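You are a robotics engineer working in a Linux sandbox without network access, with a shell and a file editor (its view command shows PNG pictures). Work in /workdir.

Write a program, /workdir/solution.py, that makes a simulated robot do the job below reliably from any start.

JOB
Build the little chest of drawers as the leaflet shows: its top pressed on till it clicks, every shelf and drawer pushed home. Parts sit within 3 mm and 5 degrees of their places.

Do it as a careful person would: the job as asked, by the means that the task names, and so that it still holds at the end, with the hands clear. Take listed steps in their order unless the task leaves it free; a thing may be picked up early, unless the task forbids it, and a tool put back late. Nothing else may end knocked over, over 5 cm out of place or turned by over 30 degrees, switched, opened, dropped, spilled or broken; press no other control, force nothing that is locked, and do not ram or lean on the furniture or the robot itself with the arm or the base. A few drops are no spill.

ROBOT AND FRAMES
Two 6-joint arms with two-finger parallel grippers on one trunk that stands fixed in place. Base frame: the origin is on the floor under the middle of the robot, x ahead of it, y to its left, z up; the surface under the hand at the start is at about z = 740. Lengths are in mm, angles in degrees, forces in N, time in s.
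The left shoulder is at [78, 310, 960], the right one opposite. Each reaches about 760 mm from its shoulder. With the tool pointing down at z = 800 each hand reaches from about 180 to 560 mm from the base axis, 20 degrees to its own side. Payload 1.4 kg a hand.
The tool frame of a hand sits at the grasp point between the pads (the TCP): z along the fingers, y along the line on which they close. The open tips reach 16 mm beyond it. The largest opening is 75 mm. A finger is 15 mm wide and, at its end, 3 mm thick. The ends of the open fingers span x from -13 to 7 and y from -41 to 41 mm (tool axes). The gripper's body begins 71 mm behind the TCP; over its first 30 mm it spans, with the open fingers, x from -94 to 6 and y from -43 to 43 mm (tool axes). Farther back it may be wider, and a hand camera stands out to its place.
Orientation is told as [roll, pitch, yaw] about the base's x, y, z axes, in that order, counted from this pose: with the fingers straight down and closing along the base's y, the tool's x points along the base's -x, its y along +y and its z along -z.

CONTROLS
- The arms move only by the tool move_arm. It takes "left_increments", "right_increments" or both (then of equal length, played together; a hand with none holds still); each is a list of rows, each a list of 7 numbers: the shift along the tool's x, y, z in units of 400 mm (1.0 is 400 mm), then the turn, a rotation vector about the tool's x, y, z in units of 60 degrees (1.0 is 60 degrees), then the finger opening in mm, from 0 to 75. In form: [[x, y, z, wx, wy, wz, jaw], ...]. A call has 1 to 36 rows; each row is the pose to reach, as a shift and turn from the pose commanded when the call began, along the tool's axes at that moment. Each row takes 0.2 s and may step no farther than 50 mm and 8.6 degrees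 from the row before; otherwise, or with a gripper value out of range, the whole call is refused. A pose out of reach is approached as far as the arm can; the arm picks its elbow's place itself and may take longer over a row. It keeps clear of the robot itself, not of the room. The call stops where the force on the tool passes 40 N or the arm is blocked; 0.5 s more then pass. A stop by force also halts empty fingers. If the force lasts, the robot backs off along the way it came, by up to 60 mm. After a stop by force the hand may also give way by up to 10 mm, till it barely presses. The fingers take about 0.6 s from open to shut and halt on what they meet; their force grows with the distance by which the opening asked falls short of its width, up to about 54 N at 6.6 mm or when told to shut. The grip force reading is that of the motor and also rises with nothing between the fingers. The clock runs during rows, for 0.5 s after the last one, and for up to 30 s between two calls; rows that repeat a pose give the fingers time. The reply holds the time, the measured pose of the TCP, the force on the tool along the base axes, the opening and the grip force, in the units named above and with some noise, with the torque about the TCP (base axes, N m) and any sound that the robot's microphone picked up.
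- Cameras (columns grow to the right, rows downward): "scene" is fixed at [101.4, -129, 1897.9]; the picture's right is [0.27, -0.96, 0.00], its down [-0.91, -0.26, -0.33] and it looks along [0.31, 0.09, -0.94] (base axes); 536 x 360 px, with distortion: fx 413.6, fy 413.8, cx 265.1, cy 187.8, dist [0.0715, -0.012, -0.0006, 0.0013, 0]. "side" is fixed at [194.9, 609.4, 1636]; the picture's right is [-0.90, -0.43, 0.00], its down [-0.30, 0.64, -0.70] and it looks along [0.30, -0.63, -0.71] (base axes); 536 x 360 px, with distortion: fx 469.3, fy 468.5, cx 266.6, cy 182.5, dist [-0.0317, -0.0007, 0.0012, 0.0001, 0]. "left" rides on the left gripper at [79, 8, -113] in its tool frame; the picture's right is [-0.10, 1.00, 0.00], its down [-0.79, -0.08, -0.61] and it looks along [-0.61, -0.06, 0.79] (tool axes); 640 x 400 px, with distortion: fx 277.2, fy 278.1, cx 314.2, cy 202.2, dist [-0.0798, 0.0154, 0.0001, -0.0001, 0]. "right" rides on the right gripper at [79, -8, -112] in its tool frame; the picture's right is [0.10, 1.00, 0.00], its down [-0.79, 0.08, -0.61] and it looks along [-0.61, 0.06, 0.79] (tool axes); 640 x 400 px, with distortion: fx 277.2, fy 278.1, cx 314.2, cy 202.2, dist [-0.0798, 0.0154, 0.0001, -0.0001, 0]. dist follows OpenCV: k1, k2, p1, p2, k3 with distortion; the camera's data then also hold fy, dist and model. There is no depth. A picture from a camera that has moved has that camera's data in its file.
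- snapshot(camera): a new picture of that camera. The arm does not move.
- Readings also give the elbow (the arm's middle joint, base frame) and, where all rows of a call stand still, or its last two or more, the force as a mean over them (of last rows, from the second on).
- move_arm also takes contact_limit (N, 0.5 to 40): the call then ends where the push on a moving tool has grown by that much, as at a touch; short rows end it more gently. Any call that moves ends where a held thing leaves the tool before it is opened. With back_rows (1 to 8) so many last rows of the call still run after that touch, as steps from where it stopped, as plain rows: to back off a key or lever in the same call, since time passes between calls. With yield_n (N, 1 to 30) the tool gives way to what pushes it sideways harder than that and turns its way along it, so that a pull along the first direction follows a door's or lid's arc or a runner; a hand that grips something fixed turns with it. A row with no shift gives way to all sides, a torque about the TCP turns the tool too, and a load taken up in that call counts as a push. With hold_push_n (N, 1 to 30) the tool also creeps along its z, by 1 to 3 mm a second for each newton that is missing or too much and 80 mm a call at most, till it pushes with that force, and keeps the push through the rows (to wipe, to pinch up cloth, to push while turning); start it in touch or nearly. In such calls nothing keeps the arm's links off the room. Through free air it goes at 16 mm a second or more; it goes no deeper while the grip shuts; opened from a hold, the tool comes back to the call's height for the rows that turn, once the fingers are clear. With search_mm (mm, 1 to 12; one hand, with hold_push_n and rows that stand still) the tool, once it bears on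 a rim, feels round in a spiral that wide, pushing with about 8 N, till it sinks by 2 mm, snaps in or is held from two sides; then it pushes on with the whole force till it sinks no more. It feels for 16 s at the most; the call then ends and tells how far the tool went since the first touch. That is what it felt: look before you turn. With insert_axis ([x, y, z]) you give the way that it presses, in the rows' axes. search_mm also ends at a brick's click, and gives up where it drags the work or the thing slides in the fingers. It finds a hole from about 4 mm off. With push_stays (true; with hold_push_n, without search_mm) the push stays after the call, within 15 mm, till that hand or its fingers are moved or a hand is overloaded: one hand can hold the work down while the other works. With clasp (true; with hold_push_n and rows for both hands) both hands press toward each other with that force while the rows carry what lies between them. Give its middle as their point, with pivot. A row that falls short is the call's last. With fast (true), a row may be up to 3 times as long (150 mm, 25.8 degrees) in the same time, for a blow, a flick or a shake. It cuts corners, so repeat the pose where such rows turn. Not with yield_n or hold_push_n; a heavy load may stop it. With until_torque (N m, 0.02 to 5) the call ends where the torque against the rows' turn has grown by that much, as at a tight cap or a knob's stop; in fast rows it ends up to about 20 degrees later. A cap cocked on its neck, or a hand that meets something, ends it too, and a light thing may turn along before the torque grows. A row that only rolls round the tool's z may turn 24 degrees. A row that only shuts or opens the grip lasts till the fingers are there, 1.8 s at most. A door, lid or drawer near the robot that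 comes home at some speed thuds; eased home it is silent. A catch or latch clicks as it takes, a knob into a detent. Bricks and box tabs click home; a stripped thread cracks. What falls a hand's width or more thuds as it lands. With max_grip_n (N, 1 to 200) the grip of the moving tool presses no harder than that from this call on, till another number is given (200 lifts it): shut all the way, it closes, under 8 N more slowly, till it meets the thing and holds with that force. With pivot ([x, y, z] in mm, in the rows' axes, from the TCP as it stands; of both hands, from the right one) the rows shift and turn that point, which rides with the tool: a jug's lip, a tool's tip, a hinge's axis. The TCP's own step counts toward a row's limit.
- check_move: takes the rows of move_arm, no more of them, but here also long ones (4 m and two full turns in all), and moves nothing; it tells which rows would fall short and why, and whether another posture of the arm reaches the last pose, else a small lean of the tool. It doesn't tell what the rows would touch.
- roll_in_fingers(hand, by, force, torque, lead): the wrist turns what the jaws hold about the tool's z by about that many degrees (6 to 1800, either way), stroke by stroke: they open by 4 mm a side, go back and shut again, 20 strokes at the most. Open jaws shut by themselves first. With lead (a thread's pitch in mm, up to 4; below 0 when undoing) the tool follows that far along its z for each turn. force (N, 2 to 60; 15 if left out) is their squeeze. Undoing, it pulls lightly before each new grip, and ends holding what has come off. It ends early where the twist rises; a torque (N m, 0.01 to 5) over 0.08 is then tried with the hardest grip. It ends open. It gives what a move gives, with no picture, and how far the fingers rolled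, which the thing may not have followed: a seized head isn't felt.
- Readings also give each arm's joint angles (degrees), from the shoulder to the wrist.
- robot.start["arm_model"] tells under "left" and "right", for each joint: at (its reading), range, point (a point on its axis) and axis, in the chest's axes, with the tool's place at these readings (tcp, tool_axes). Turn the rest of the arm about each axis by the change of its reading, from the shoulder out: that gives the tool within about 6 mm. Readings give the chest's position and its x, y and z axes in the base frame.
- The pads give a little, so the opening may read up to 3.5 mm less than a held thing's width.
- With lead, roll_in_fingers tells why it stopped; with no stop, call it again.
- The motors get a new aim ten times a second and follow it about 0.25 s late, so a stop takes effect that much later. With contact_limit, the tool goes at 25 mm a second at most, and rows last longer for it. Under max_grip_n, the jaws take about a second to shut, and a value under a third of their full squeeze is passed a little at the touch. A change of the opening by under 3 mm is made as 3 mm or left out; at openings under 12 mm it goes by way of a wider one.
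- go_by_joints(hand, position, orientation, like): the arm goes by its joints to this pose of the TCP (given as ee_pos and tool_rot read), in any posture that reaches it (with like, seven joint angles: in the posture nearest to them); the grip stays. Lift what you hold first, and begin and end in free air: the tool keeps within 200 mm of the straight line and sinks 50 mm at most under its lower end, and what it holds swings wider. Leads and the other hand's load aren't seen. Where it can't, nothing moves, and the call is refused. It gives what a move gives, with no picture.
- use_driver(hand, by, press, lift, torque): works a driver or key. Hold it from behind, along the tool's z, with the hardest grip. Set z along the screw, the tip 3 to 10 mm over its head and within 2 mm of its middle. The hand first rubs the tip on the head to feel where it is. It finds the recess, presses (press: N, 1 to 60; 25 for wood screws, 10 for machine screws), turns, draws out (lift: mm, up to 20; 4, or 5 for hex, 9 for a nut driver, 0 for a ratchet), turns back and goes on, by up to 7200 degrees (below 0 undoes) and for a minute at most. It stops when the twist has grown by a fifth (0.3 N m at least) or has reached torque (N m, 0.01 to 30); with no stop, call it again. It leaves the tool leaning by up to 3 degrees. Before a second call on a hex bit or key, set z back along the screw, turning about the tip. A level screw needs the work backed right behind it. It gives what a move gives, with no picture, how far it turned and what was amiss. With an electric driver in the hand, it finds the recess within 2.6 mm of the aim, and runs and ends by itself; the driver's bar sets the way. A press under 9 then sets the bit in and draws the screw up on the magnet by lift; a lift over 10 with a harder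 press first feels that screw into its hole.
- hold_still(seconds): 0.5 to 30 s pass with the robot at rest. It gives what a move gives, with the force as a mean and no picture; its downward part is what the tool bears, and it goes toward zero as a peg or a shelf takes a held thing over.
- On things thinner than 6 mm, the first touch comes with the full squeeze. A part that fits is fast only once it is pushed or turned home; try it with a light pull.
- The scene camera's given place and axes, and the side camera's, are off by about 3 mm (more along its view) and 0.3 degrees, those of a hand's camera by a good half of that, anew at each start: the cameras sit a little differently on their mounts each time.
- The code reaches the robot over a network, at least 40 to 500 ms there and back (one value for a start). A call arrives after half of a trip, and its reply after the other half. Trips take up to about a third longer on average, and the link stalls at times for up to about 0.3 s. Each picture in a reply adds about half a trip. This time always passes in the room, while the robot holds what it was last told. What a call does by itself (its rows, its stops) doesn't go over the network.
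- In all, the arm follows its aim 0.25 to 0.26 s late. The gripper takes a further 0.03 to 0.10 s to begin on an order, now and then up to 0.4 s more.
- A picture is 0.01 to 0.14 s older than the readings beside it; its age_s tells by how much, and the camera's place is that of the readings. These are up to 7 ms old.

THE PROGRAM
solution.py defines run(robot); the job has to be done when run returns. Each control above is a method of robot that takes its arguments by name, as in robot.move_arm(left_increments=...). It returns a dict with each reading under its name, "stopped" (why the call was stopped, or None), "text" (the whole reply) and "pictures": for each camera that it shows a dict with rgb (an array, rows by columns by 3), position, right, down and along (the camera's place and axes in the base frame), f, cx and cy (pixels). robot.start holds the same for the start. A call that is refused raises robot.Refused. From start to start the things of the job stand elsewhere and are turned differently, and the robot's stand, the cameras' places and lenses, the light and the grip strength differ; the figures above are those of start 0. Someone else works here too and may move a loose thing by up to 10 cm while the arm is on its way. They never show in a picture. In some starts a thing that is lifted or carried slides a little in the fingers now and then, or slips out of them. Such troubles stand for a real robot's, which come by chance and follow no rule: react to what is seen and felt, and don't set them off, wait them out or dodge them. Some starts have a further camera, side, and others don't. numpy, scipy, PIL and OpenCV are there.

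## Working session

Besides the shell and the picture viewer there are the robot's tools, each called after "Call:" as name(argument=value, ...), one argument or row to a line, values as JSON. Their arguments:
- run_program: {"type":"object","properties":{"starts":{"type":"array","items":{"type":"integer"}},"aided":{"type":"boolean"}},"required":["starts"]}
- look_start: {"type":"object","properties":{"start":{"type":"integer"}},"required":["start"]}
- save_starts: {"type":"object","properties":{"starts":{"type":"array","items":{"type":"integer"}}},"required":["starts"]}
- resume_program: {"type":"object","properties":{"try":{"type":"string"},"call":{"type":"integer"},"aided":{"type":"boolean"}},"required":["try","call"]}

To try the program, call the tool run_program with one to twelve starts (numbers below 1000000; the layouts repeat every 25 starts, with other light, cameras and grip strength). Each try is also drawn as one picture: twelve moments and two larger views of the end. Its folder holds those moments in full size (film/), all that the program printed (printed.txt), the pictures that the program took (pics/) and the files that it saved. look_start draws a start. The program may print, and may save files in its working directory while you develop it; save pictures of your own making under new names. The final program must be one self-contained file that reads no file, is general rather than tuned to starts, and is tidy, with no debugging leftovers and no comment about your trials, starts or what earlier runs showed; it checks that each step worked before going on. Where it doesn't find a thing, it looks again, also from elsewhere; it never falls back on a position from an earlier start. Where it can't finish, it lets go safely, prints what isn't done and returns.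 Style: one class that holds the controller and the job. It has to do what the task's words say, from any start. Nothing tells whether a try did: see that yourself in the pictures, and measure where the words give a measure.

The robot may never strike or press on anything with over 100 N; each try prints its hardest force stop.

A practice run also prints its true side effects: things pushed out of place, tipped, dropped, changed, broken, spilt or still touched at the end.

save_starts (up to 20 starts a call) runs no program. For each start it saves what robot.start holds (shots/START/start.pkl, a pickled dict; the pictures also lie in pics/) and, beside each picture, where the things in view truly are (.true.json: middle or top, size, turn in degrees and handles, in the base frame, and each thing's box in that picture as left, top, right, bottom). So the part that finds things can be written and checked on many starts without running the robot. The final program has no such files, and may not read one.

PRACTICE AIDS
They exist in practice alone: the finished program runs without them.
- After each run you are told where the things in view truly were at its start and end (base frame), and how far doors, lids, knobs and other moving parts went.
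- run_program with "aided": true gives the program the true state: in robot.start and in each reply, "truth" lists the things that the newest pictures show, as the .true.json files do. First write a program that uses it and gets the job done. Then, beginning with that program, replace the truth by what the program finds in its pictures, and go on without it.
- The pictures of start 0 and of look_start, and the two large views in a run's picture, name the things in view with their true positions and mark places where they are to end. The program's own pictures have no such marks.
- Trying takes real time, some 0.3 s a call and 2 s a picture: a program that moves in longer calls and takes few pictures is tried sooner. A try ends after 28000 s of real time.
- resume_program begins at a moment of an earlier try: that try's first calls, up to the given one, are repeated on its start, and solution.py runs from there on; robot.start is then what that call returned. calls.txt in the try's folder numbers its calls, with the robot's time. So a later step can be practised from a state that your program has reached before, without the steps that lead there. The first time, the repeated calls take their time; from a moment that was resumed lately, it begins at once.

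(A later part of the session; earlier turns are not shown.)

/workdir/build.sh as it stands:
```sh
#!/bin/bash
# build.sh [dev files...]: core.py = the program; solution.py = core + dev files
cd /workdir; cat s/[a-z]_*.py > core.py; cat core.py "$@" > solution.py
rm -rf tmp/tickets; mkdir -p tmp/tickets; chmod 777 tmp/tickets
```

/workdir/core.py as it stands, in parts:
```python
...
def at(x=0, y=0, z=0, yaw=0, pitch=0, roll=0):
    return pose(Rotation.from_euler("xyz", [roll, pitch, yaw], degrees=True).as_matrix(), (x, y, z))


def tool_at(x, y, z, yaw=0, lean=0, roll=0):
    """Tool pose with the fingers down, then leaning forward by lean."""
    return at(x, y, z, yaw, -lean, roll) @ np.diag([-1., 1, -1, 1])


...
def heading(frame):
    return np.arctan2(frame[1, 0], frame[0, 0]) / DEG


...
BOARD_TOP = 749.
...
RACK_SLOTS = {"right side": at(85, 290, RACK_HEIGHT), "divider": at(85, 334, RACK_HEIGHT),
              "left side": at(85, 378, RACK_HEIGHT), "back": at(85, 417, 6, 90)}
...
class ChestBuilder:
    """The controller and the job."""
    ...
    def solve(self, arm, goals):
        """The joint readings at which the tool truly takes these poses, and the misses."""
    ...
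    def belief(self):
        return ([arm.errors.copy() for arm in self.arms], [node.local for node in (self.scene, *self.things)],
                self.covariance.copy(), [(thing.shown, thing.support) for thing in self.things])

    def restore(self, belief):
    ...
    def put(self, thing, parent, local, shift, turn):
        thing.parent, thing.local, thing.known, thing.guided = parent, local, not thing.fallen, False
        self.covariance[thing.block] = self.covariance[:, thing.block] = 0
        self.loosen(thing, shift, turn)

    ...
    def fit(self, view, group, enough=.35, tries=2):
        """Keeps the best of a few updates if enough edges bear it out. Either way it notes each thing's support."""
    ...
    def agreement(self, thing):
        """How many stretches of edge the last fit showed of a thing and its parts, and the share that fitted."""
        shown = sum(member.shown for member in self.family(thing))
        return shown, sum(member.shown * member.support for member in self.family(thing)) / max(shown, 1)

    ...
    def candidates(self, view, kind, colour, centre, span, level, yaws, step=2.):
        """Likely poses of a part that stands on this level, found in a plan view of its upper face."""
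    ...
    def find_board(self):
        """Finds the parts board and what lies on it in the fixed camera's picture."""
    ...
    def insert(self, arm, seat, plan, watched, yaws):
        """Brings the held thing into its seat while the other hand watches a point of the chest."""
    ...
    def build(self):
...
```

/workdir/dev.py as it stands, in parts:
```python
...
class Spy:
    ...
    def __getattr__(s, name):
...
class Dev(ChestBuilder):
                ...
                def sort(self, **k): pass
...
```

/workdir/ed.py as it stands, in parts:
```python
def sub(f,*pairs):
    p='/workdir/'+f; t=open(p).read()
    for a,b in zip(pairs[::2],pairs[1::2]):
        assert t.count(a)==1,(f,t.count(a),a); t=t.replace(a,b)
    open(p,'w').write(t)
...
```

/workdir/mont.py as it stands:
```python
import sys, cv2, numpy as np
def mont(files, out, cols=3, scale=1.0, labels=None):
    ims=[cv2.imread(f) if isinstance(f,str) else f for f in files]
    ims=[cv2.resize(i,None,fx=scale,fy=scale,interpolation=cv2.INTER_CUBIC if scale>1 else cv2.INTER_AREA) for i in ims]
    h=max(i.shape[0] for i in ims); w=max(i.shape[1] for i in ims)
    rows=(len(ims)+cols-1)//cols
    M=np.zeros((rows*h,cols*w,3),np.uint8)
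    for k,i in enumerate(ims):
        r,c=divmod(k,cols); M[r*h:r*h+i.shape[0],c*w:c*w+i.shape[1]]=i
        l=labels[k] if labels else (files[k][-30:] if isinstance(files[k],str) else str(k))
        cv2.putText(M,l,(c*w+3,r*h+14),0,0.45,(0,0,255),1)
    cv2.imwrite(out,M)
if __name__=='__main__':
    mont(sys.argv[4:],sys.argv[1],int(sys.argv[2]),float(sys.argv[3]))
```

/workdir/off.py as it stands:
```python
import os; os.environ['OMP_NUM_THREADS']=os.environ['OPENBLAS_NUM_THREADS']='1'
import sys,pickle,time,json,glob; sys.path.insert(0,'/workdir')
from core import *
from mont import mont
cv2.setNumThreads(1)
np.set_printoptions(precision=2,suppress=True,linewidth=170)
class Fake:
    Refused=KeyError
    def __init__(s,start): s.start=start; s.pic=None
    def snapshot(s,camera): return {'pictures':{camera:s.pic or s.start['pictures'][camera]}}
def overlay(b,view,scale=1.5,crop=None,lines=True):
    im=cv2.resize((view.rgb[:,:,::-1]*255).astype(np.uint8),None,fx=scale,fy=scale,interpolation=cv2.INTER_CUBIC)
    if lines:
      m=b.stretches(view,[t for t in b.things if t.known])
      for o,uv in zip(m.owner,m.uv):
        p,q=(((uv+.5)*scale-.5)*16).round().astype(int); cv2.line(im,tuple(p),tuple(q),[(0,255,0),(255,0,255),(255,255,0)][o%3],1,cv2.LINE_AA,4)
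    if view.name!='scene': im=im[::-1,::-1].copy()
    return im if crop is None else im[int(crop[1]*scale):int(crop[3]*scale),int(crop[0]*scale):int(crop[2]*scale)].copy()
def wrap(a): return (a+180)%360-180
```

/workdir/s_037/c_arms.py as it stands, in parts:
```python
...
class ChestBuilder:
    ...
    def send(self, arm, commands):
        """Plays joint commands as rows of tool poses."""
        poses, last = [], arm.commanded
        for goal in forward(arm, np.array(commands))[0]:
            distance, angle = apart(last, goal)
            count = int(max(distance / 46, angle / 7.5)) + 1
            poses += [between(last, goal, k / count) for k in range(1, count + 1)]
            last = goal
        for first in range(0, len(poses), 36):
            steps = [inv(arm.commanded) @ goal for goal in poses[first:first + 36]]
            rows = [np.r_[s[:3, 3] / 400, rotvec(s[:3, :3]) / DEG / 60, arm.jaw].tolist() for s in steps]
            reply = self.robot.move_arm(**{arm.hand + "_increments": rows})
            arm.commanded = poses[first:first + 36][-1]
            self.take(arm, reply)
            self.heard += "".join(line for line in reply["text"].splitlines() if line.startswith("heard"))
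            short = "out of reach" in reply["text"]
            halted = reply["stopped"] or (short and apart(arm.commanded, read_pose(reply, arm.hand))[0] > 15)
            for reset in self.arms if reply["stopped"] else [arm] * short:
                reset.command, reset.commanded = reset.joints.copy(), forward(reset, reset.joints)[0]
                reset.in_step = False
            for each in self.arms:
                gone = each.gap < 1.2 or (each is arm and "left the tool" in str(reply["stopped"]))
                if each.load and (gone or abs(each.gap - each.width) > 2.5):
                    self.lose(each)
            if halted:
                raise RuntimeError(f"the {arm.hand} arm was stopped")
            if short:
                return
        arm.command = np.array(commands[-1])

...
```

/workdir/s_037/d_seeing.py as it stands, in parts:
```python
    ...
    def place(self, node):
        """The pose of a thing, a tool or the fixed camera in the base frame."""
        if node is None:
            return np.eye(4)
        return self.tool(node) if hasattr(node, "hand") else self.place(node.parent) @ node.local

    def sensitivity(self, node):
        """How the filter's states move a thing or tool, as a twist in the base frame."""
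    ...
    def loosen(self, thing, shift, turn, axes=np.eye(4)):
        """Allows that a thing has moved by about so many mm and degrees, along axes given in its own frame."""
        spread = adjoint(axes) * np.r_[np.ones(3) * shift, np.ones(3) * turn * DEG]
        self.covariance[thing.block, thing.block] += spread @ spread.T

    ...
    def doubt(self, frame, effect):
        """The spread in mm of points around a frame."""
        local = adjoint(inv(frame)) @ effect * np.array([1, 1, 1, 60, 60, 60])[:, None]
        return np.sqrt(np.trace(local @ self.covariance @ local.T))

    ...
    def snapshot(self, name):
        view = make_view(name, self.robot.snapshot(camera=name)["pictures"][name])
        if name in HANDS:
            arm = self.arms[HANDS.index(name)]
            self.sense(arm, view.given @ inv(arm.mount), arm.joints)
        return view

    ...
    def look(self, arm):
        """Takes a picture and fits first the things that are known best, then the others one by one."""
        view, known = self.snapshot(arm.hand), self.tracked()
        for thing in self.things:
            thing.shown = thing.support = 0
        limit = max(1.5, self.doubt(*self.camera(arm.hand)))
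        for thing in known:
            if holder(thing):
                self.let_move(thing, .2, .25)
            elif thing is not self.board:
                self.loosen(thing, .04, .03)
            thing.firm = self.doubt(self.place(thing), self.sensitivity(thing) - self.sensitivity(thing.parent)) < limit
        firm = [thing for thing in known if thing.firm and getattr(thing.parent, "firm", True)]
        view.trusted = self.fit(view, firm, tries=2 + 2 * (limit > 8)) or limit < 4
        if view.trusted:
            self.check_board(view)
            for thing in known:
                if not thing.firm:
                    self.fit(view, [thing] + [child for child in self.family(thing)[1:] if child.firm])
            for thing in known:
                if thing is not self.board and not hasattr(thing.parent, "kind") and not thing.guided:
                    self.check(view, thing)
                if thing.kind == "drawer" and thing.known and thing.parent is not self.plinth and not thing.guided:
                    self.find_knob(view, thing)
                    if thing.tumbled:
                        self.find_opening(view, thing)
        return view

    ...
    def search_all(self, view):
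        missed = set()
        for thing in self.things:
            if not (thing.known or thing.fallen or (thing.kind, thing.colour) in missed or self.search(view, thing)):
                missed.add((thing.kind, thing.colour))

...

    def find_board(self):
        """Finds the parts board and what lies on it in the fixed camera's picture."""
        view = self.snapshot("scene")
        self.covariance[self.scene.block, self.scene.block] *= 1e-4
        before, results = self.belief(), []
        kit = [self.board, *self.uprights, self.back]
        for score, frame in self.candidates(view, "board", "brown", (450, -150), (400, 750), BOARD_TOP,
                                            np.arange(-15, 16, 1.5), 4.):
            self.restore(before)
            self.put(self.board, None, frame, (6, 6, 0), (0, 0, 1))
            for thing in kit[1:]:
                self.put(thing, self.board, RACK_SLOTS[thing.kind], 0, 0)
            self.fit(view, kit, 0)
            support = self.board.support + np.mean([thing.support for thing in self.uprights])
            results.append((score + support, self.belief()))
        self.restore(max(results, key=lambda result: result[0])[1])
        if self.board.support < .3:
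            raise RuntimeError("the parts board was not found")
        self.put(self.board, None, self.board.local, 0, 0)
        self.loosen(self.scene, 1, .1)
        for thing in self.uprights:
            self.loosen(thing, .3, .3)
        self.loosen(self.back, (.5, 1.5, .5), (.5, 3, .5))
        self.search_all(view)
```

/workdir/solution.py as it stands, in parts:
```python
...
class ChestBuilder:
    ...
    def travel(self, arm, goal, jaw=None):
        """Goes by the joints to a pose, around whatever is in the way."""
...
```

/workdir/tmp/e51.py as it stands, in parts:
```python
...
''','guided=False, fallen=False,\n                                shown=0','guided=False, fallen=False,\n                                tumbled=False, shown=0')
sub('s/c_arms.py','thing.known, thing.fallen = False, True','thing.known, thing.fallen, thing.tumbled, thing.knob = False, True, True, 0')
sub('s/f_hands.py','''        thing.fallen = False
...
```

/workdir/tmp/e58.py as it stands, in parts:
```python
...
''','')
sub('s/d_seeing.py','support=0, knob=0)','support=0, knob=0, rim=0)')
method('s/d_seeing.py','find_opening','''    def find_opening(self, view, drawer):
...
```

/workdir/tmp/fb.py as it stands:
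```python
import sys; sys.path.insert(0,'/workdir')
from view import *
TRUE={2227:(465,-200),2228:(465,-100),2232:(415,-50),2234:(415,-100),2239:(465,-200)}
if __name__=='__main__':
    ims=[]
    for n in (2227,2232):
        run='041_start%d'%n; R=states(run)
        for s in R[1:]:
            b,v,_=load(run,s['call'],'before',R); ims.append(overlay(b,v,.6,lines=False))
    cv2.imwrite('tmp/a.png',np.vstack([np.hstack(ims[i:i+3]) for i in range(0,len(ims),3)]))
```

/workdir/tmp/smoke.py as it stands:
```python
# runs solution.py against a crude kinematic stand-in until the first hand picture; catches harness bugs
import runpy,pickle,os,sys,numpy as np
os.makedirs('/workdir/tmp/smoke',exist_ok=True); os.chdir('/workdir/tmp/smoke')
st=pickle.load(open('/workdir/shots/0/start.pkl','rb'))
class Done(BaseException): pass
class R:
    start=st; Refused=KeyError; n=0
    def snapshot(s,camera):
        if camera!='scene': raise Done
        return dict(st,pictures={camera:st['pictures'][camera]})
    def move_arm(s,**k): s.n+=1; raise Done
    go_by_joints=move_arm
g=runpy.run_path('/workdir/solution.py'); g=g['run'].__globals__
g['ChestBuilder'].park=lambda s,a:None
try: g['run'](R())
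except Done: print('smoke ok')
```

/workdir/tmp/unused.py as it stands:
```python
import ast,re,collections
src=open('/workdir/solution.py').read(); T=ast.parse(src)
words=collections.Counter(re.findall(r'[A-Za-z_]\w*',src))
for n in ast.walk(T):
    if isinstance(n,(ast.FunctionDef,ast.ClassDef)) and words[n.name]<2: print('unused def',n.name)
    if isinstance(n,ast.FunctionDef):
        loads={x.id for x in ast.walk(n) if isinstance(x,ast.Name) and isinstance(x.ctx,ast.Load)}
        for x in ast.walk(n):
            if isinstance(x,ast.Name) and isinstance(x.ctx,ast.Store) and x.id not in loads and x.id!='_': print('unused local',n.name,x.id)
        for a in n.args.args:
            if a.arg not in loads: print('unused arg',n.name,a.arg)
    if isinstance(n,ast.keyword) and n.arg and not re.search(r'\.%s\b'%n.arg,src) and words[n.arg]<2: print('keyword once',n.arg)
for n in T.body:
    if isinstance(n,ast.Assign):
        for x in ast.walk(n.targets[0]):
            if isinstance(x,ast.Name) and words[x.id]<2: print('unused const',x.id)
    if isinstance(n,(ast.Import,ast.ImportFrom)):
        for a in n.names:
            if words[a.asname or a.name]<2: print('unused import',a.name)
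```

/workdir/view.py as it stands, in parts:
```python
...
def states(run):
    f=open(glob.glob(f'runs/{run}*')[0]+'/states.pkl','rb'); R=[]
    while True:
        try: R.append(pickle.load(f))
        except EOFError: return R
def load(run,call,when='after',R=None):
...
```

View /workdir/tmp/a.png

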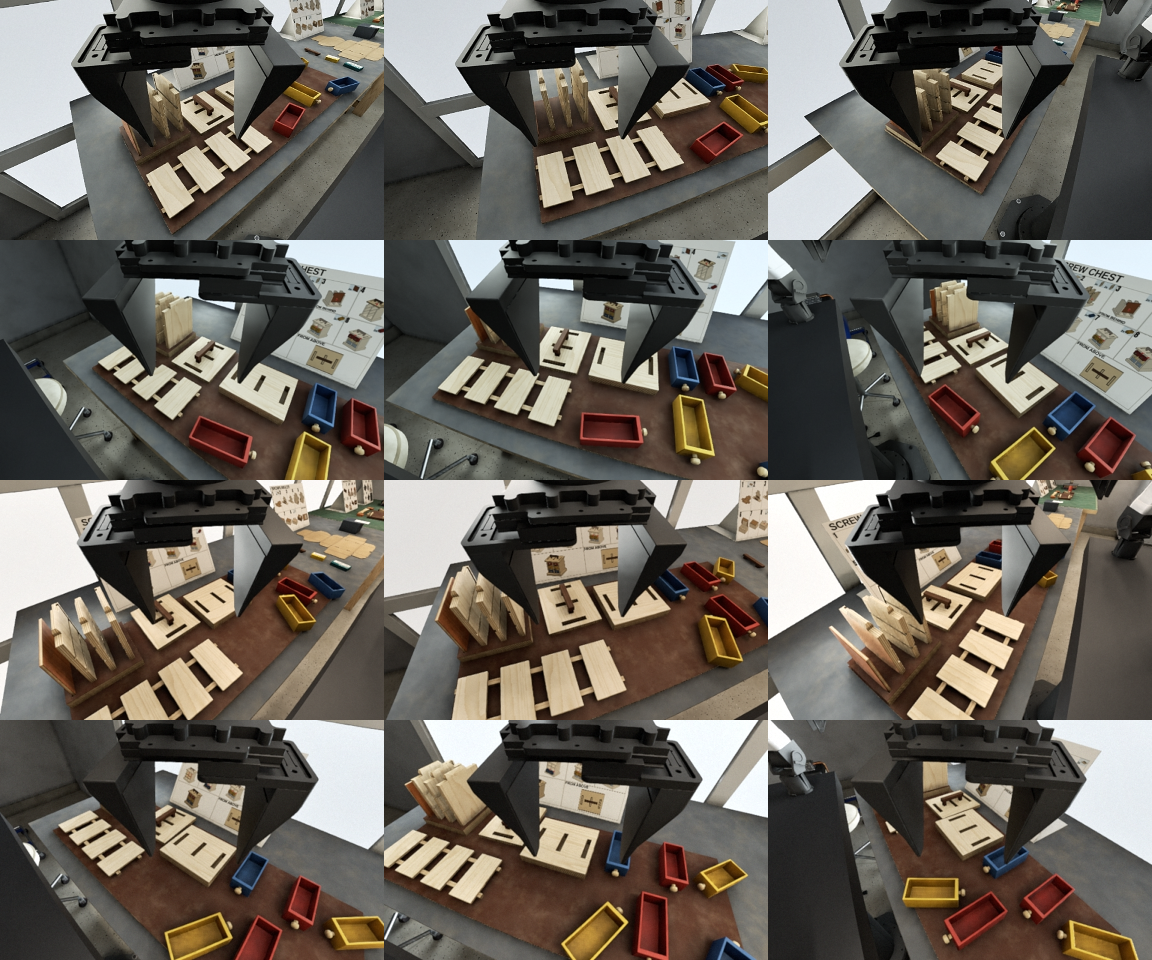

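```bash
cd /workdir && cat > tmp/fb2.py <<'EOF'
import sys; sys.path.insert(0,'/workdir'); sys.path.insert(0,'/workdir/tmp')
from fb import *
def find(self,view,rough,tries):
    before,results=self.belief(),[]
    kit=[self.board,*self.uprights,self.back]
    for score,frame in self.candidates(view,"board","brown",(450,-150),(400,750),BOARD_TOP,np.arange(-15,16,1.5),4.):
        self.restore(before)
        self.put(self.board,None,frame,(6*rough,6*rough,0),(0,0,rough/2))
        for thing in kit[1:]: self.put(thing,self.board,RACK_SLOTS[thing.kind],0,0)
        self.fit(view,kit,.35,tries)
        support=self.board.support+np.mean([t.support for t in self.uprights])
        results.append((score+support,self.belief(),frame,score))
    r=max(results,key=lambda r:r[0]); self.restore(r[1]); return results[0][2],results[0][3]
for n in TRUE:
    run='041_start%d'%n; R=states(run)
    for k,s in enumerate(R[1:]):
        b,v,_=load(run,s['call'],'before',R); t=time.time()
        f,sc=find(b,v,4,4)
        print(n,v.name[0],k%3,'cand',(f[:2,3]-TRUE[n]).round(),round(heading(f)),'%.2f'%sc,'fit',(b.board.local[:2,3]-TRUE[n]).round(),'%.1f'%heading(b.board.local),'sup %.2f %d up %.2f'%(b.board.support,b.board.shown,np.mean([t.support for t in b.uprights])),'%.0fs'%(time.time()-t),flush=True)
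EOF
python tmp/fb2.py
```

```text
2227 l 0 cand [  -3. -208.] -2 0.11 fit [-2. -3.] -0.3 sup 0.42 291 up 0.54 2s
2227 l 1 cand [-159. -196.] 2 0.15 fit [-159.  -80.] 1.5 sup 0.37 233 up 0.18 3s
2227 l 2 cand [ 49. -16.] 3 0.14 fit [23.  6.] 2.3 sup 0.51 183 up 0.68 1s
2227 r 0 cand [-155. -176.] 0 0.17 fit [-155. -176.] 0.0 sup 0.30 172 up 0.13 2s
2227 r 1 cand [-155. -176.] 0 0.19 fit [-155. -176.] 0.0 sup 0.29 175 up 0.16 2s
2227 r 2 cand [  21. -348.] 6 0.14 fit [-155. -356.] 1.5 sup 0.13 123 up 0.24 2s
2228 l 0 cand [ -15. -332.] 0 0.22 fit [-187. -268.] 0.0 sup 0.32 208 up 0.17 2s
2228 l 1 cand [ -15. -332.] 0 0.23 fit [3. 1.] 0.0 sup 0.37 336 up 0.50 2s
2228 l 2 cand [   5. -336.] 3 0.21 fit [ -18. -414.] 1.0 sup 0.42 52 up 0.14 1s
2228 r 0 cand [ -19. -300.] -4 0.27 fit [-163. -196.] -3.0 sup 0.24 206 up 0.20 2s
2228 r 1 cand [ -35. -332.] -6 0.25 fit [  1. 132.] 0.0 sup 0.23 240 up 0.19 2s
2228 r 2 cand [ -47. -296.] -10 0.29 fit [  21. -128.] -6.0 sup 0.22 136 up 0.26 2s
2232 l 0 cand [-101. -182.] 7 0.19 fit [7. 3.] 0.6 sup 0.36 231 up 0.53 3s
2232 l 1 cand [  -1. -182.] -3 0.20 fit [9. 2.] 0.6 sup 0.35 281 up 0.70 3s
2232 l 2 cand [   7. -370.] 4 0.23 fit [  -9. -334.] 1.5 sup 0.28 104 up 0.13 1s
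2232 r 0 cand [ -17. -330.] -3 0.23 fit [ -17. -330.] -3.0 sup 0.15 207 up 0.13 2s
2232 r 1 cand [ 3. 50.] -3 0.23 fit [3. 2.] -2.0 sup 0.40 247 up 0.51 2s
2232 r 2 cand [   3. -158.] -2 0.25 fit [   3. -158.] -1.5 sup 0.29 72 up 0.29 1s
2234 l 0 cand [ -69. -168.] -6 0.19 fit [-30.  -8.] -5.0 sup 0.34 254 up 0.42 3s
2234 l 1 cand [ -45. -172.] -3 0.20 fit [-193.   36.] -6.0 sup 0.44 65 up 0.14 3s
2234 l 2 cand [  -5. -328.] 4 0.22 fit [ -25. -180.] 1.5 sup 0.24 173 up 0.18 2s
2234 r 0 cand [  27. -324.] 0 0.20 fit [  27. -300.] 0.0 sup 0.17 177 up 0.13 2s
2234 r 1 cand [-149. -144.] 0 0.20 fit [-149. -144.] 0.0 sup 0.37 147 up 0.16 3s
2234 r 2 cand [  23. -160.] 2 0.23 fit [  23. -160.] 1.5 sup 0.31 122 up 0.17 2s
2239 l 0 cand [ -39. -312.] 0 0.20 fit [-207. -312.] 0.0 sup 0.35 118 up 0.22 2s
2239 l 1 cand [ -47. -316.] -2 0.18 fit [ -31. -348.] 1.5 sup 0.32 204 up 0.11 2s
2239 l 2 cand [ -23. -328.] 4 0.13 fit [ -54. -304.] -0.6 sup 0.54 56 up 0.00 1s
2239 r 0 cand [  33. -308.] 3 0.23 fit [  33. -336.] 3.0 sup 0.28 217 up 0.09 2s
2239 r 1 cand [  21. -312.] 2 0.28 fit [  21. -312.] 1.5 sup 0.25 248 up 0.11 2s
2239 r 2 cand [  21. -312.] 2 0.25 fit [  45. -316.] 4.5 sup 0.30 191 up 0.12 2s
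```

```bash
cd /workdir && cat > tmp/fb3.py <<'EOF'
import sys; sys.path.insert(0,'/workdir'); sys.path.insert(0,'/workdir/tmp')
from fb import *
def find(self,view,spread):
    before,results=self.belief(),[]
    kit=[self.board,*self.uprights,self.back]
    for x,y in product((380,460,540),range(-350,101,75)):
        self.restore(before)
        self.put(self.board,None,at(x,y,BOARD_TOP),(spread,spread,0),(0,0,2))
        for thing in kit[1:]: self.put(thing,self.board,RACK_SLOTS[thing.kind],0,0)
        self.fit(view,kit,.3,2)
        sh=sum(t.shown for t in self.uprights); up=sum(t.shown*t.support for t in self.uprights)/(sh+20)
        results.append((self.board.support+up,self.belief(),up,self.board.local))
    results.sort(key=lambda r:-r[0]); self.restore(results[0][1]); return results
for n in TRUE:
    run='041_start%d'%n; R=states(run)
    for k,s in enumerate(R[1:]):
        if k%2!=int(sys.argv[1]): continue
        b,v,_=load(run,s['call'],'before',R); t=time.time()
        r=find(b,v,25); good=[x for x in r if np.linalg.norm(x[3][:2,3]-TRUE[n])<35]; bad=[x for x in r if np.linalg.norm(x[3][:2,3]-TRUE[n])>=45]
        print(n,v.name[0],k%3,'fit',(b.board.local[:2,3]-TRUE[n]).round(),'%.1f'%heading(b.board.local),'sup %.2f %d up %.2f'%(b.board.support,b.board.shown,r[0][2]),'fam %d %.2f'%b.agreement(b.board),'ngood',sum(x[2]>.35 for x in good),'bestbad %.2f up %.2f'%(bad[0][0],max(x[2] for x in bad)),'%.0fs'%(time.time()-t),flush=True)
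EOF
python tmp/fb3.py 0 > tmp/o0.txt & python tmp/fb3.py 1 > tmp/o1.txt; wait; sort tmp/o0.txt tmp/o1.txt
```

```text
2227 l 0 fit [-3.  1.] -0.1 sup 0.41 292 up 0.52 fam 408 0.46 ngood 1 bestbad 0.57 up 0.30 5s
2227 l 1 fit [-3.  3.] 0.0 sup 0.37 295 up 0.53 fam 484 0.46 ngood 2 bestbad 0.68 up 0.42 5s
2227 l 2 fit [-2.  1.] 0.0 sup 0.51 183 up 0.55 fam 276 0.56 ngood 2 bestbad 0.70 up 0.51 4s
2227 r 0 fit [37. 50.] -0.3 sup 0.29 150 up 0.23 fam 169 0.31 ngood 0 bestbad 0.52 up 0.23 3s
2227 r 1 fit [  -5. -150.] 0.0 sup 0.30 269 up 0.09 fam 349 0.26 ngood 0 bestbad 0.39 up 0.17 4s
2227 r 2 fit [-76. -73.] -0.2 sup 0.33 92 up 0.24 fam 132 0.34 ngood 0 bestbad 0.57 up 0.24 2s
2228 l 0 fit [-0. -2.] -0.4 sup 0.37 298 up 0.48 fam 455 0.41 ngood 2 bestbad 0.55 up 0.35 5s
2228 l 1 fit [6. 8.] 0.5 sup 0.36 336 up 0.41 fam 382 0.39 ngood 2 bestbad 0.49 up 0.28 5s
2228 l 2 fit [5. 8.] 0.5 sup 0.42 283 up 0.44 fam 377 0.44 ngood 2 bestbad 0.63 up 0.28 4s
2228 r 0 fit [-3. -8.] -0.9 sup 0.36 142 up 0.08 fam 144 0.37 ngood 0 bestbad 0.39 up 0.14 3s
2228 r 1 fit [ -85. -250.] 0.0 sup 0.33 259 up 0.15 fam 371 0.29 ngood 0 bestbad 0.48 up 0.22 4s
2228 r 2 fit [  7. 135.] -0.8 sup 0.53 79 up 0.00 fam 79 0.53 ngood 0 bestbad 0.53 up 0.16 2s
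2232 l 0 fit [ 18. -36.] 1.7 sup 0.29 254 up 0.39 fam 482 0.35 ngood 0 bestbad 0.65 up 0.40 5s
2232 l 1 fit [-35.   0.] 0.0 sup 0.17 310 up 0.25 fam 466 0.21 ngood 0 bestbad 0.38 up 0.27 4s
2232 l 2 fit [24. 11.] 1.9 sup 0.43 257 up 0.48 fam 464 0.45 ngood 2 bestbad 0.62 up 0.29 4s
2232 r 0 fit [ 125. -225.] 0.0 sup 0.23 168 up 0.16 fam 288 0.21 ngood 0 bestbad 0.39 up 0.20 3s
2232 r 1 fit [-4. -2.] -0.5 sup 0.40 246 up 0.45 fam 413 0.44 ngood 2 bestbad 0.40 up 0.26 4s
2232 r 2 fit [ 16. -61.] -1.3 sup 0.49 80 up 0.08 fam 82 0.50 ngood 0 bestbad 0.57 up 0.12 2s
2234 l 0 fit [17.  9.] 0.6 sup 0.36 258 up 0.40 fam 471 0.38 ngood 2 bestbad 0.44 up 0.20 5s
2234 l 1 fit [ 1. -6.] -1.2 sup 0.35 301 up 0.48 fam 394 0.39 ngood 2 bestbad 0.44 up 0.16 4s
2234 l 2 fit [-6. -6.] -1.4 sup 0.45 294 up 0.51 fam 441 0.47 ngood 2 bestbad 0.51 up 0.18 4s
2234 r 0 fit [  45. -250.] 0.0 sup 0.25 186 up 0.10 fam 279 0.21 ngood 0 bestbad 0.35 up 0.14 3s
2234 r 1 fit [-35. -25.] 0.0 sup 0.16 243 up 0.35 fam 400 0.26 ngood 0 bestbad 0.46 up 0.28 4s
2234 r 2 fit [ -9. -45.] 0.5 sup 0.58 76 up 0.04 fam 80 0.56 ngood 0 bestbad 0.62 up 0.18 2s
2239 l 0 fit [ 7. -2.] -1.3 sup 0.39 293 up 0.47 fam 400 0.43 ngood 1 bestbad 0.54 up 0.28 5s
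2239 l 1 fit [ 6. -1.] -1.1 sup 0.34 302 up 0.46 fam 497 0.41 ngood 1 bestbad 0.53 up 0.37 5s
2239 l 2 fit [-5.  0.] 0.0 sup 0.26 156 up 0.23 fam 248 0.27 ngood 0 bestbad 0.47 up 0.18 5s
2239 r 0 fit [ -5. -75.] 0.0 sup 0.28 169 up 0.19 fam 178 0.29 ngood 0 bestbad 0.47 up 0.19 3s
2239 r 1 fit [ -85. -150.] 0.0 sup 0.28 250 up 0.17 fam 317 0.27 ngood 0 bestbad 0.45 up 0.17 4s
2239 r 2 fit [ -0. -11.] -0.6 sup 0.57 92 up 0.28 fam 106 0.58 ngood 0 bestbad 0.53 up 0.19 2s
```

```bash
cd /workdir && cat > tmp/fb4.py <<'EOF'
import sys; sys.path.insert(0,'/workdir')
from off import *
from PIL import Image
st0=pickle.load(open('shots/0/start.pkl','rb'))
ds=sorted(glob.glob('runs/03[13456789]_start*'))[int(sys.argv[1])::2]
out=[]
for d in ds:
    fs=sorted((x for x in glob.glob(d+'/pics/*_scene.json') if '/000_' not in x),key=lambda x:int(os.path.basename(x).split('_')[0]))
    if not fs or int(os.path.basename(fs[0]).split('_')[0])>12: continue
    pic=dict(json.load(open(fs[0])),rgb=np.array(Image.open(fs[0][:-4]+'png').convert('RGB')))
    st=dict(st0,pictures=dict(st0['pictures'],scene=pic)); b=ChestBuilder(Fake(st))
    for a in b.arms: a.joints=b.solve(a,[tool_at(170,a.side*460,1010,a.side*20,5)])[0][0]
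    b.search_all=lambda v:None
    b.find_board()
    out.append((b.board.support,np.mean([t.support for t in b.uprights]),min(t.shown for t in b.uprights),sum(t.shown*t.support for t in b.uprights)/(20+sum(t.shown for t in b.uprights))))
o=np.array(out); print(len(o),'min',o.min(0),'median',np.median(o,0),'lowest sums',np.sort(o[:,0]+o[:,1])[:4])
EOF
python tmp/fb4.py 0 > tmp/o0.txt & python tmp/fb4.py 1 > tmp/o1.txt; wait; cat tmp/o0.txt tmp/o1.txt
```

```text
32 min [ 0.48  0.4  18.    0.31] median [ 0.56  0.56 29.    0.47] lowest sums [0.93 1.02 1.03 1.05]
33 min [ 0.45  0.42 16.    0.34] median [ 0.54  0.58 27.    0.47] lowest sums [0.89 1.01 1.02 1.03]
```

```bash
cd /workdir && cat > tmp/e60.py <<'EOF'
from ed import *
src=open('s/d_seeing.py').read()
k=src.index('    def find_board(self):')
src=src[:k]+'''    def fit_board(self, view, guesses, spread):
        """Fits the parts board and the panels in its rack from each scored guess, and tells whether they are there."""
        before, results = self.belief(), []
        kit = [self.board, *self.uprights, self.back]
        for score, frame in guesses:
            self.restore(before)
            self.put(self.board, None, frame, (spread, spread, 0), (0, 0, min(spread / 6, 2)))
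            for thing in kit[1:]:
                self.put(thing, self.board, RACK_SLOTS[thing.kind], 0, 0)
            self.fit(view, kit, 0)
            support = self.board.support + np.mean([thing.support for thing in self.uprights])
            results.append((score + support, support, self.belief()))
        _, support, belief = max(results, key=lambda result: result[0])
        if support < .75:
            self.restore(before)
            for thing in kit:
                thing.known = False
            return False
        self.restore(belief)
        for thing in self.uprights:
            self.loosen(thing, .3, .3)
        self.loosen(self.back, (.5, 1.5, .5), (.5, 3, .5))
        return True

    def find_board(self):
        """Finds the parts board and what lies on it with the fixed camera, or else the board with the left hand's."""
        view, before = self.snapshot("scene"), self.belief()
        self.covariance[self.scene.block, self.scene.block] *= 1e-4
        found = self.candidates(view, "board", "brown", (450, -150), (400, 750), BOARD_TOP, np.arange(-15, 16, 1.5), 4.)
        if self.fit_board(view, found, 6):
            self.put(self.board, None, self.board.local, 0, 0)
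            self.loosen(self.scene, 1, .1)
            self.search_all(view)
            return
        self.restore(before)
        anywhere = [(0, at(x, y, BOARD_TOP)) for x, y in product(range(370, 560, 60), range(-350, 101, 45))]
        for y, yaw in ((300, -50), (220, -30), (150, -10)):
            self.travel(self.left, tool_at(300, y, 1010, yaw, 10))
            if self.fit_board(self.snapshot("left"), anywhere, 20):
                return
        raise RuntimeError("the parts board was not found")
'''
open('s/d_seeing.py','w').write(src)
sub('s/d_seeing.py','''            thing.firm = self.doubt(self.place(thing), self.sensitivity(thing) - self.sensitivity(thing.parent)) < limit
''','''            own = self.sensitivity(thing) - self.sensitivity(thing.parent)
            thing.firm = thing is self.board or self.doubt(self.place(thing), own) < limit
''')
sub('s/c_arms.py','''            reply = self.robot.move_arm(**{arm.hand + "_increments": rows})
''','''            try:
                reply = self.robot.move_arm(**{arm.hand + "_increments": rows})
            except self.robot.Refused as refusal:
                raise RuntimeError(f"a move of the {arm.hand} arm was refused") from refusal
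''')
EOF
PYTHONPATH=$PYTHONPATH:. python tmp/e60.py && ./build.sh && awk 'length>120' solution.py | wc -l && diff -r s s_037 | grep -c '^[<>]' && cat > tmp/fb5.py <<'EOF'
import sys; sys.path.insert(0,'/workdir'); sys.path.insert(0,'/workdir/tmp')
from fb import *
anywhere = [(0, at(x, y, BOARD_TOP)) for x, y in product(range(370, 560, 60), range(-350, 101, 45))]
for n in TRUE:
    run='041_start%d'%n; R=states(run)
    for k,s in enumerate(R[1:]):
        if k%2!=int(sys.argv[1]): continue
        b,v,_=load(run,s['call'],'before',R); t=time.time()
        ok=b.fit_board(v,anywhere,20)
        print(n,v.name[0],k%3,ok,*([(b.board.local[:2,3]-TRUE[n]).round(),'%.1f'%heading(b.board.local),'%.2f'%(b.board.support+np.mean([t.support for t in b.uprights]))] if ok else []),end='; ',flush=True)
EOF
python tmp/fb5.py 0 > tmp/o0.txt & python tmp/fb5.py 1 > tmp/o1.txt; wait; cat tmp/o0.txt tmp/o1.txt | tr ';' '\n' | sed 's/^ //' | sort | paste - - - 
```

```text
0
52
2227 l 0 True [ 7. -1.] 0.4 0.96	2227 l 1 True [5. 1.] 0.5 0.97	2227 l 2 True [ 8. -0.] 0.6 1.19
2227 r 0 False	2227 r 1 False	2227 r 2 True [ 6. -2.] -0.7 0.93
2228 l 0 True [-7.  5.] -0.4 0.95	2228 l 1 True [-7. -7.] -0.9 0.87	2228 l 2 True [-7.  2.] -0.5 0.99
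2228 r 0 False	2228 r 1 False	2228 r 2 True [15. 16.] -1.1 0.77
2232 l 0 True [10. -5.] 0.4 0.89	2232 l 1 True [14. 14.] 1.5 1.06	2232 l 2 True [-4. -1.] -0.3 1.00
2232 r 0 False	2232 r 1 True [ 4. -8.] -1.2 0.92	2232 r 2 True [  5. -73.] -1.1 0.78
2234 l 0 True [11.  5.] -0.1 0.83	2234 l 1 True [  9. -16.] -1.1 0.96	2234 l 2 True [-13.  -8.] -1.9 1.04
2234 r 0 False	2234 r 1 True [-4.  5.] 0.3 0.94	2234 r 2 False
2239 l 0 False	2239 l 1 True [ -8. -19.] -2.6 0.84	2239 l 2 True [13. -4.] -0.7 0.98
2239 r 0 False	2239 r 1 False	2239 r 2 True [ -8. -16.] -0.3 1.14
```

```bash
cd /workdir && cat > x.py <<'EOF'
def script(b):
    real = b.robot.r.snapshot
    def blanked(camera):
        reply = Spy.__getattr__(b.robot, "snapshot")(camera=camera)
        if camera == "scene":
            picture = dict(reply["pictures"]["scene"])
            picture["rgb"] = b.random.normal(90, 3, picture["rgb"].shape).astype(np.uint8)
            reply = dict(reply, pictures={"scene": picture})
        return reply
    b.robot.snapshot = blanked
    b.build()
EOF
cp x.py tmp/x_blank.py; ./build.sh dev.py x.py && python tmp/smoke.py
```

```text
smoke ok
```

Call:
run_program(
  starts=[2234,2239,2232,2225],
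  aided=true,
)

```text
start 2234: the program ran to its end; ended at 2324 s after 1033 calls; force stops 0; side effects: none; picture: runs/042_start2234/film.png
truly, at the start (base frame, mm): chest side middle [506.0, 278.0, 833.0], turned -90.0 degrees; chest divider middle [500.0, 234.0, 833.0], turned -90.0 degrees; chest side middle [506.0, 190.0, 833.0], turned -90.0 degrees; chest back panel middle [500.0, 317.0, 820.0], turned 0.0 degrees; chest shelf middle [325.0, 300.0, 761.0], turned -90.0 degrees; chest shelf middle [325.0, 214.0, 761.0], turned -90.0 degrees; chest shelf middle [325.0, 128.0, 761.0], turned -90.0 degrees; chest shelf middle [325.0, 42.0, 761.0], turned -90.0 degrees; blue screw drawer middle [299.0, -419.0, 768.0], turned 93.0 degrees; blue screw drawer middle [492.0, -260.0, 768.0], turned -90.0 degrees; yellow screw drawer middle [324.0, -179.0, 768.0], turned 42.0 degrees; yellow screw drawer middle [384.0, -530.0, 768.0], turned -47.0 degrees; red screw drawer middle [493.0, -345.0, 768.0], turned -90.0 degrees; red screw drawer middle [322.0, -336.0, 768.0], turned 93.0 degrees; chest top middle [495.0, 77.0, 771.0], turned 0.0 degrees; chest plinth middle [480.0, -110.0, 761.0], turned -90.0 degrees
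truly, at the end (base frame, mm): chest side middle [541.0, -44.0, 835.0], turned -134.0 degrees; chest divider middle [490.0, -87.0, 835.0], turned -134.0 degrees; chest side middle [449.0, -138.0, 835.0], turned -134.0 degrees; chest back panel middle [535.0, -131.0, 838.0], turned -134.0 degrees; chest shelf middle [514.0, -65.0, 861.0], turned -134.0 degrees; chest shelf middle [468.0, -111.0, 861.0], turned -134.0 degrees; chest shelf middle [514.0, -65.0, 815.0], turned -134.0 degrees; chest shelf middle [468.0, -111.0, 815.0], turned -134.0 degrees; blue screw drawer middle [510.0, -59.0, 792.0], turned -134.0 degrees; blue screw drawer middle [463.0, -107.0, 792.0], turned -134.0 degrees; yellow screw drawer middle [463.0, -107.0, 837.0], turned -134.0 degrees; yellow screw drawer middle [509.0, -59.0, 837.0], turned -134.0 degrees; red screw drawer middle [463.0, -107.0, 883.0], turned -134.0 degrees; red screw drawer middle [510.0, -59.0, 883.0], turned -134.0 degrees; chest top middle [490.0, -87.0, 926.0], turned 46.0 degrees; hinge box middle [310.0, -735.0, 748.0], turned -6.0 degrees

start 2239: the program ran to its end; ended at 2130 s after 809 calls; force stops 0; side effects: none; picture: runs/042_start2239/film.png
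truly, at the start (base frame, mm): chest side middle [556.0, 178.0, 833.0], turned -90.0 degrees; chest divider middle [550.0, 134.0, 833.0], turned -90.0 degrees; chest side middle [556.0, 90.0, 833.0], turned -90.0 degrees; chest back panel middle [550.0, 217.0, 820.0], turned 0.0 degrees; chest shelf middle [375.0, 200.0, 761.0], turned -90.0 degrees; chest shelf middle [375.0, 114.0, 761.0], turned -90.0 degrees; chest shelf middle [375.0, 28.0, 761.0], turned -90.0 degrees; chest shelf middle [375.0, -58.0, 761.0], turned -90.0 degrees; blue screw drawer middle [389.0, -576.0, 768.0], turned -69.0 degrees; blue screw drawer middle [355.0, -179.0, 768.0], turned -6.0 degrees; yellow screw drawer middle [364.0, -337.0, 768.0], turned 170.0 degrees; yellow screw drawer middle [542.0, -560.0, 768.0], turned -36.0 degrees; red screw drawer middle [556.0, -363.0, 768.0], turned 61.0 degrees; red screw drawer middle [383.0, -445.0, 768.0], turned -90.0 degrees; chest top middle [545.0, -23.0, 771.0], turned 0.0 degrees; chest parts board middle [465.0, -200.0, 755.0], turned -90.0 degrees
truly, at the end (base frame, mm): chest side middle [579.0, -97.0, 835.0], turned -129.0 degrees; chest divider middle [533.0, -144.0, 835.0], turned -129.0 degrees; chest side middle [496.0, -199.0, 835.0], turned -129.0 degrees; chest back panel middle [581.0, -184.0, 838.0], turned -129.0 degrees; chest shelf middle [554.0, -119.0, 861.0], turned -129.0 degrees; chest shelf middle [513.0, -170.0, 861.0], turned -129.0 degrees; chest shelf middle [554.0, -119.0, 815.0], turned -129.0 degrees; chest shelf middle [513.0, -170.0, 815.0], turned -129.0 degrees; blue screw drawer middle [550.0, -115.0, 792.0], turned -129.0 degrees; blue screw drawer middle [507.0, -167.0, 792.0], turned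 -129.0 degrees; yellow screw drawer middle [507.0, -166.0, 837.0], turned -129.0 degrees; yellow screw drawer middle [549.0, -116.0, 837.0], turned -129.0 degrees; red screw drawer middle [507.0, -167.0, 883.0], turned -129.0 degrees; red screw drawer middle [549.0, -115.0, 883.0], turned -129.0 degrees; chest top middle [533.0, -144.0, 926.0], turned 51.0 degrees

start 2232: the program ran to its end; ended at 1794 s after 869 calls; force stops 0; side effects: none; picture: runs/042_start2232/film.png
truly, at the start (base frame, mm): chest side middle [506.0, 328.0, 833.0], turned -90.0 degrees; chest divider middle [500.0, 284.0, 833.0], turned -90.0 degrees; chest side middle [506.0, 240.0, 833.0], turned -90.0 degrees; chest back panel middle [500.0, 367.0, 820.0], turned 0.0 degrees; chest shelf middle [325.0, 350.0, 761.0], turned -90.0 degrees; chest shelf middle [325.0, 264.0, 761.0], turned -90.0 degrees; chest shelf middle [325.0, 178.0, 761.0], turned -90.0 degrees; chest shelf middle [325.0, 92.0, 761.0], turned -90.0 degrees; blue screw drawer middle [296.0, -428.0, 768.0], turned 61.0 degrees; blue screw drawer middle [493.0, -210.0, 768.0], turned -90.0 degrees; yellow screw drawer middle [298.0, -200.0, 768.0], turned 58.0 degrees; yellow screw drawer middle [496.0, -458.0, 768.0], turned -142.0 degrees; red screw drawer middle [494.0, -345.0, 768.0], turned -90.0 degrees; red screw drawer middle [333.0, -295.0, 768.0], turned -90.0 degrees; chest top middle [523.0, 114.0, 771.0], turned -178.0 degrees; chest plinth middle [480.0, -60.0, 761.0], turned -90.0 degrees
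truly, at the end (base frame, mm): chest side middle [561.0, -28.0, 835.0], turned -138.0 degrees; chest divider middle [508.0, -67.0, 835.0], turned -138.0 degrees; chest side middle [463.0, -115.0, 835.0], turned -138.0 degrees; chest back panel middle [549.0, -114.0, 838.0], turned -138.0 degrees; chest shelf middle [533.0, -46.0, 861.0], turned -138.0 degrees; chest shelf middle [484.0, -90.0, 861.0], turned -138.0 degrees; chest shelf middle [533.0, -46.0, 815.0], turned -138.0 degrees; chest shelf middle [484.0, -90.0, 815.0], turned -138.0 degrees; blue screw drawer middle [528.0, -40.0, 792.0], turned -138.0 degrees; blue screw drawer middle [479.0, -85.0, 792.0], turned -138.0 degrees; yellow screw drawer middle [479.0, -84.0, 837.0], turned -138.0 degrees; yellow screw drawer middle [529.0, -41.0, 837.0], turned -138.0 degrees; red screw drawer middle [529.0, -40.0, 883.0], turned -138.0 degrees; red screw drawer middle [480.0, -84.0, 883.0], turned -138.0 degrees; chest top middle [507.0, -67.0, 926.0], turned -138.0 degrees; hinge box middle [310.0, -685.0, 748.0], turned -6.0 degrees

start 2225: the program ran to its end; ended at 1979 s after 855 calls; force stops 0; side effects: none; picture: runs/042_start2225/film.png
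truly, at the start (base frame, mm): chest side middle [556.0, 228.0, 833.0], turned -90.0 degrees; chest divider middle [550.0, 184.0, 833.0], turned -90.0 degrees; chest side middle [556.0, 140.0, 833.0], turned -90.0 degrees; chest back panel middle [550.0, 267.0, 820.0], turned 0.0 degrees; chest shelf middle [375.0, 250.0, 761.0], turned -90.0 degrees; chest shelf middle [375.0, 164.0, 761.0], turned -90.0 degrees; chest shelf middle [375.0, 78.0, 761.0], turned -90.0 degrees; chest shelf middle [375.0, -8.0, 761.0], turned -90.0 degrees; blue screw drawer middle [439.0, -551.0, 768.0], turned 160.0 degrees; blue screw drawer middle [542.0, -310.0, 768.0], turned -90.0 degrees; yellow screw drawer middle [381.0, -281.0, 768.0], turned -16.0 degrees; yellow screw drawer middle [552.0, -557.0, 768.0], turned -156.0 degrees; red screw drawer middle [543.0, -395.0, 768.0], turned -90.0 degrees; red screw drawer middle [383.0, -395.0, 768.0], turned -90.0 degrees; chest top middle [545.0, 27.0, 771.0], turned 0.0 degrees; chest parts board middle [465.0, -150.0, 755.0], turned -90.0 degrees
truly, at the end (base frame, mm): chest side middle [586.0, -76.0, 835.0], turned -136.0 degrees; chest divider middle [535.0, -118.0, 835.0], turned -136.0 degrees; chest side middle [492.0, -168.0, 835.0], turned -136.0 degrees; chest back panel middle [578.0, -162.0, 838.0], turned -136.0 degrees; chest shelf middle [559.0, -96.0, 861.0], turned -136.0 degrees; chest shelf middle [512.0, -142.0, 861.0], turned -136.0 degrees; chest shelf middle [558.0, -95.0, 815.0], turned -136.0 degrees; chest shelf middle [512.0, -142.0, 815.0], turned -136.0 degrees; blue screw drawer middle [555.0, -90.0, 792.0], turned -135.0 degrees; blue screw drawer middle [508.0, -136.0, 792.0], turned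 -136.0 degrees; yellow screw drawer middle [507.0, -136.0, 837.0], turned -136.0 degrees; yellow screw drawer middle [554.0, -91.0, 837.0], turned -135.0 degrees; red screw drawer middle [555.0, -91.0, 883.0], turned -136.0 degrees; red screw drawer middle [507.0, -137.0, 883.0], turned -136.0 degrees; chest top middle [535.0, -117.0, 926.0], turned 44.0 degrees
```

```bash
cd /workdir && for d in runs/042_start*; do echo "== $d"; grep -h -E "\] board |TROUBLE|STOPPED|Traceback|Not done" $d/log.txt | cut -c1-170; done; ./build.sh && python tmp/unused.py; python tmp/smoke.py; awk 'length>120' solution.py | wc -l; grep -n -E "open\(|pickle|truth|start[0-9]|import " solution.py | head -20; md5sum solution.py; rm -rf s_043; cp -r s s_043
```

```text
== runs/042_start2225
[7] board [478.1, -144.3] 0.39 lost:plint,top,shelf0,shelf1,shelf2,shelf3,b0,b1,y0,y1,r0,r1
[855] board True [478.6, -162.8, 749.0] -0.55 knob 0.00
== runs/042_start2232
[7] board [411.5, -52.6] -0.47 lost:plint,top,shelf0,shelf1,shelf2,shelf3,b0,b1,y0,y1,r0,r1
[869] board True [425.6, -55.0, 749.0] -0.65 knob 0.00
== runs/042_start2234
[7] board [425.2, -97.2] -0.14 lost:plint,top,shelf0,shelf1,shelf2,shelf3,b0,b1,y0,y1,r0,r1
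[684] STOPPED left stopped in row 6 (left hand): the held thing left the tool; the commanded pose is now the measured one
[684] TROUBLE slide a blue drawer in the drawer slipped
[939] TROUBLE slide a red drawer in the drawer is not where it was
[1033] board True [427.3, -86.9, 749.0] 0.74 knob 0.00
== runs/042_start2239
[7] board [452.8, -209.0] -2.39 lost:plint,top,shelf0,shelf1,shelf2,shelf3,b0,b1,y0,y1,r0,r1
[809] board True [475.7, -212.3, 749.0] -0.80 knob 0.00
unused def __init__
unused arg tool self
unused arg solve self
unused arg work_with self
unused arg joint_path self
unused arg unhidden self
unused arg climb self
unused arg moving_points self
unused arg arm_balls self
keyword once return_index
keyword once borderMode
keyword once divide
keyword once invalid
keyword once order
keyword once orientation
keyword once like
keyword once p
keyword once indices
keyword once return_predecessors
smoke ok
0
7:from functools import cache
8:from itertools import product
9:from types import SimpleNamespace
11:import cv2
12:import numpy as np
13:from scipy.ndimage import gaussian_filter1d
14:from scipy.sparse.csgraph import dijkstra
15:from scipy.spatial import ConvexHull
16:from scipy.spatial.transform import Rotation
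4193434695fb25a3c78e4a6f78c83d30  solution.py
```

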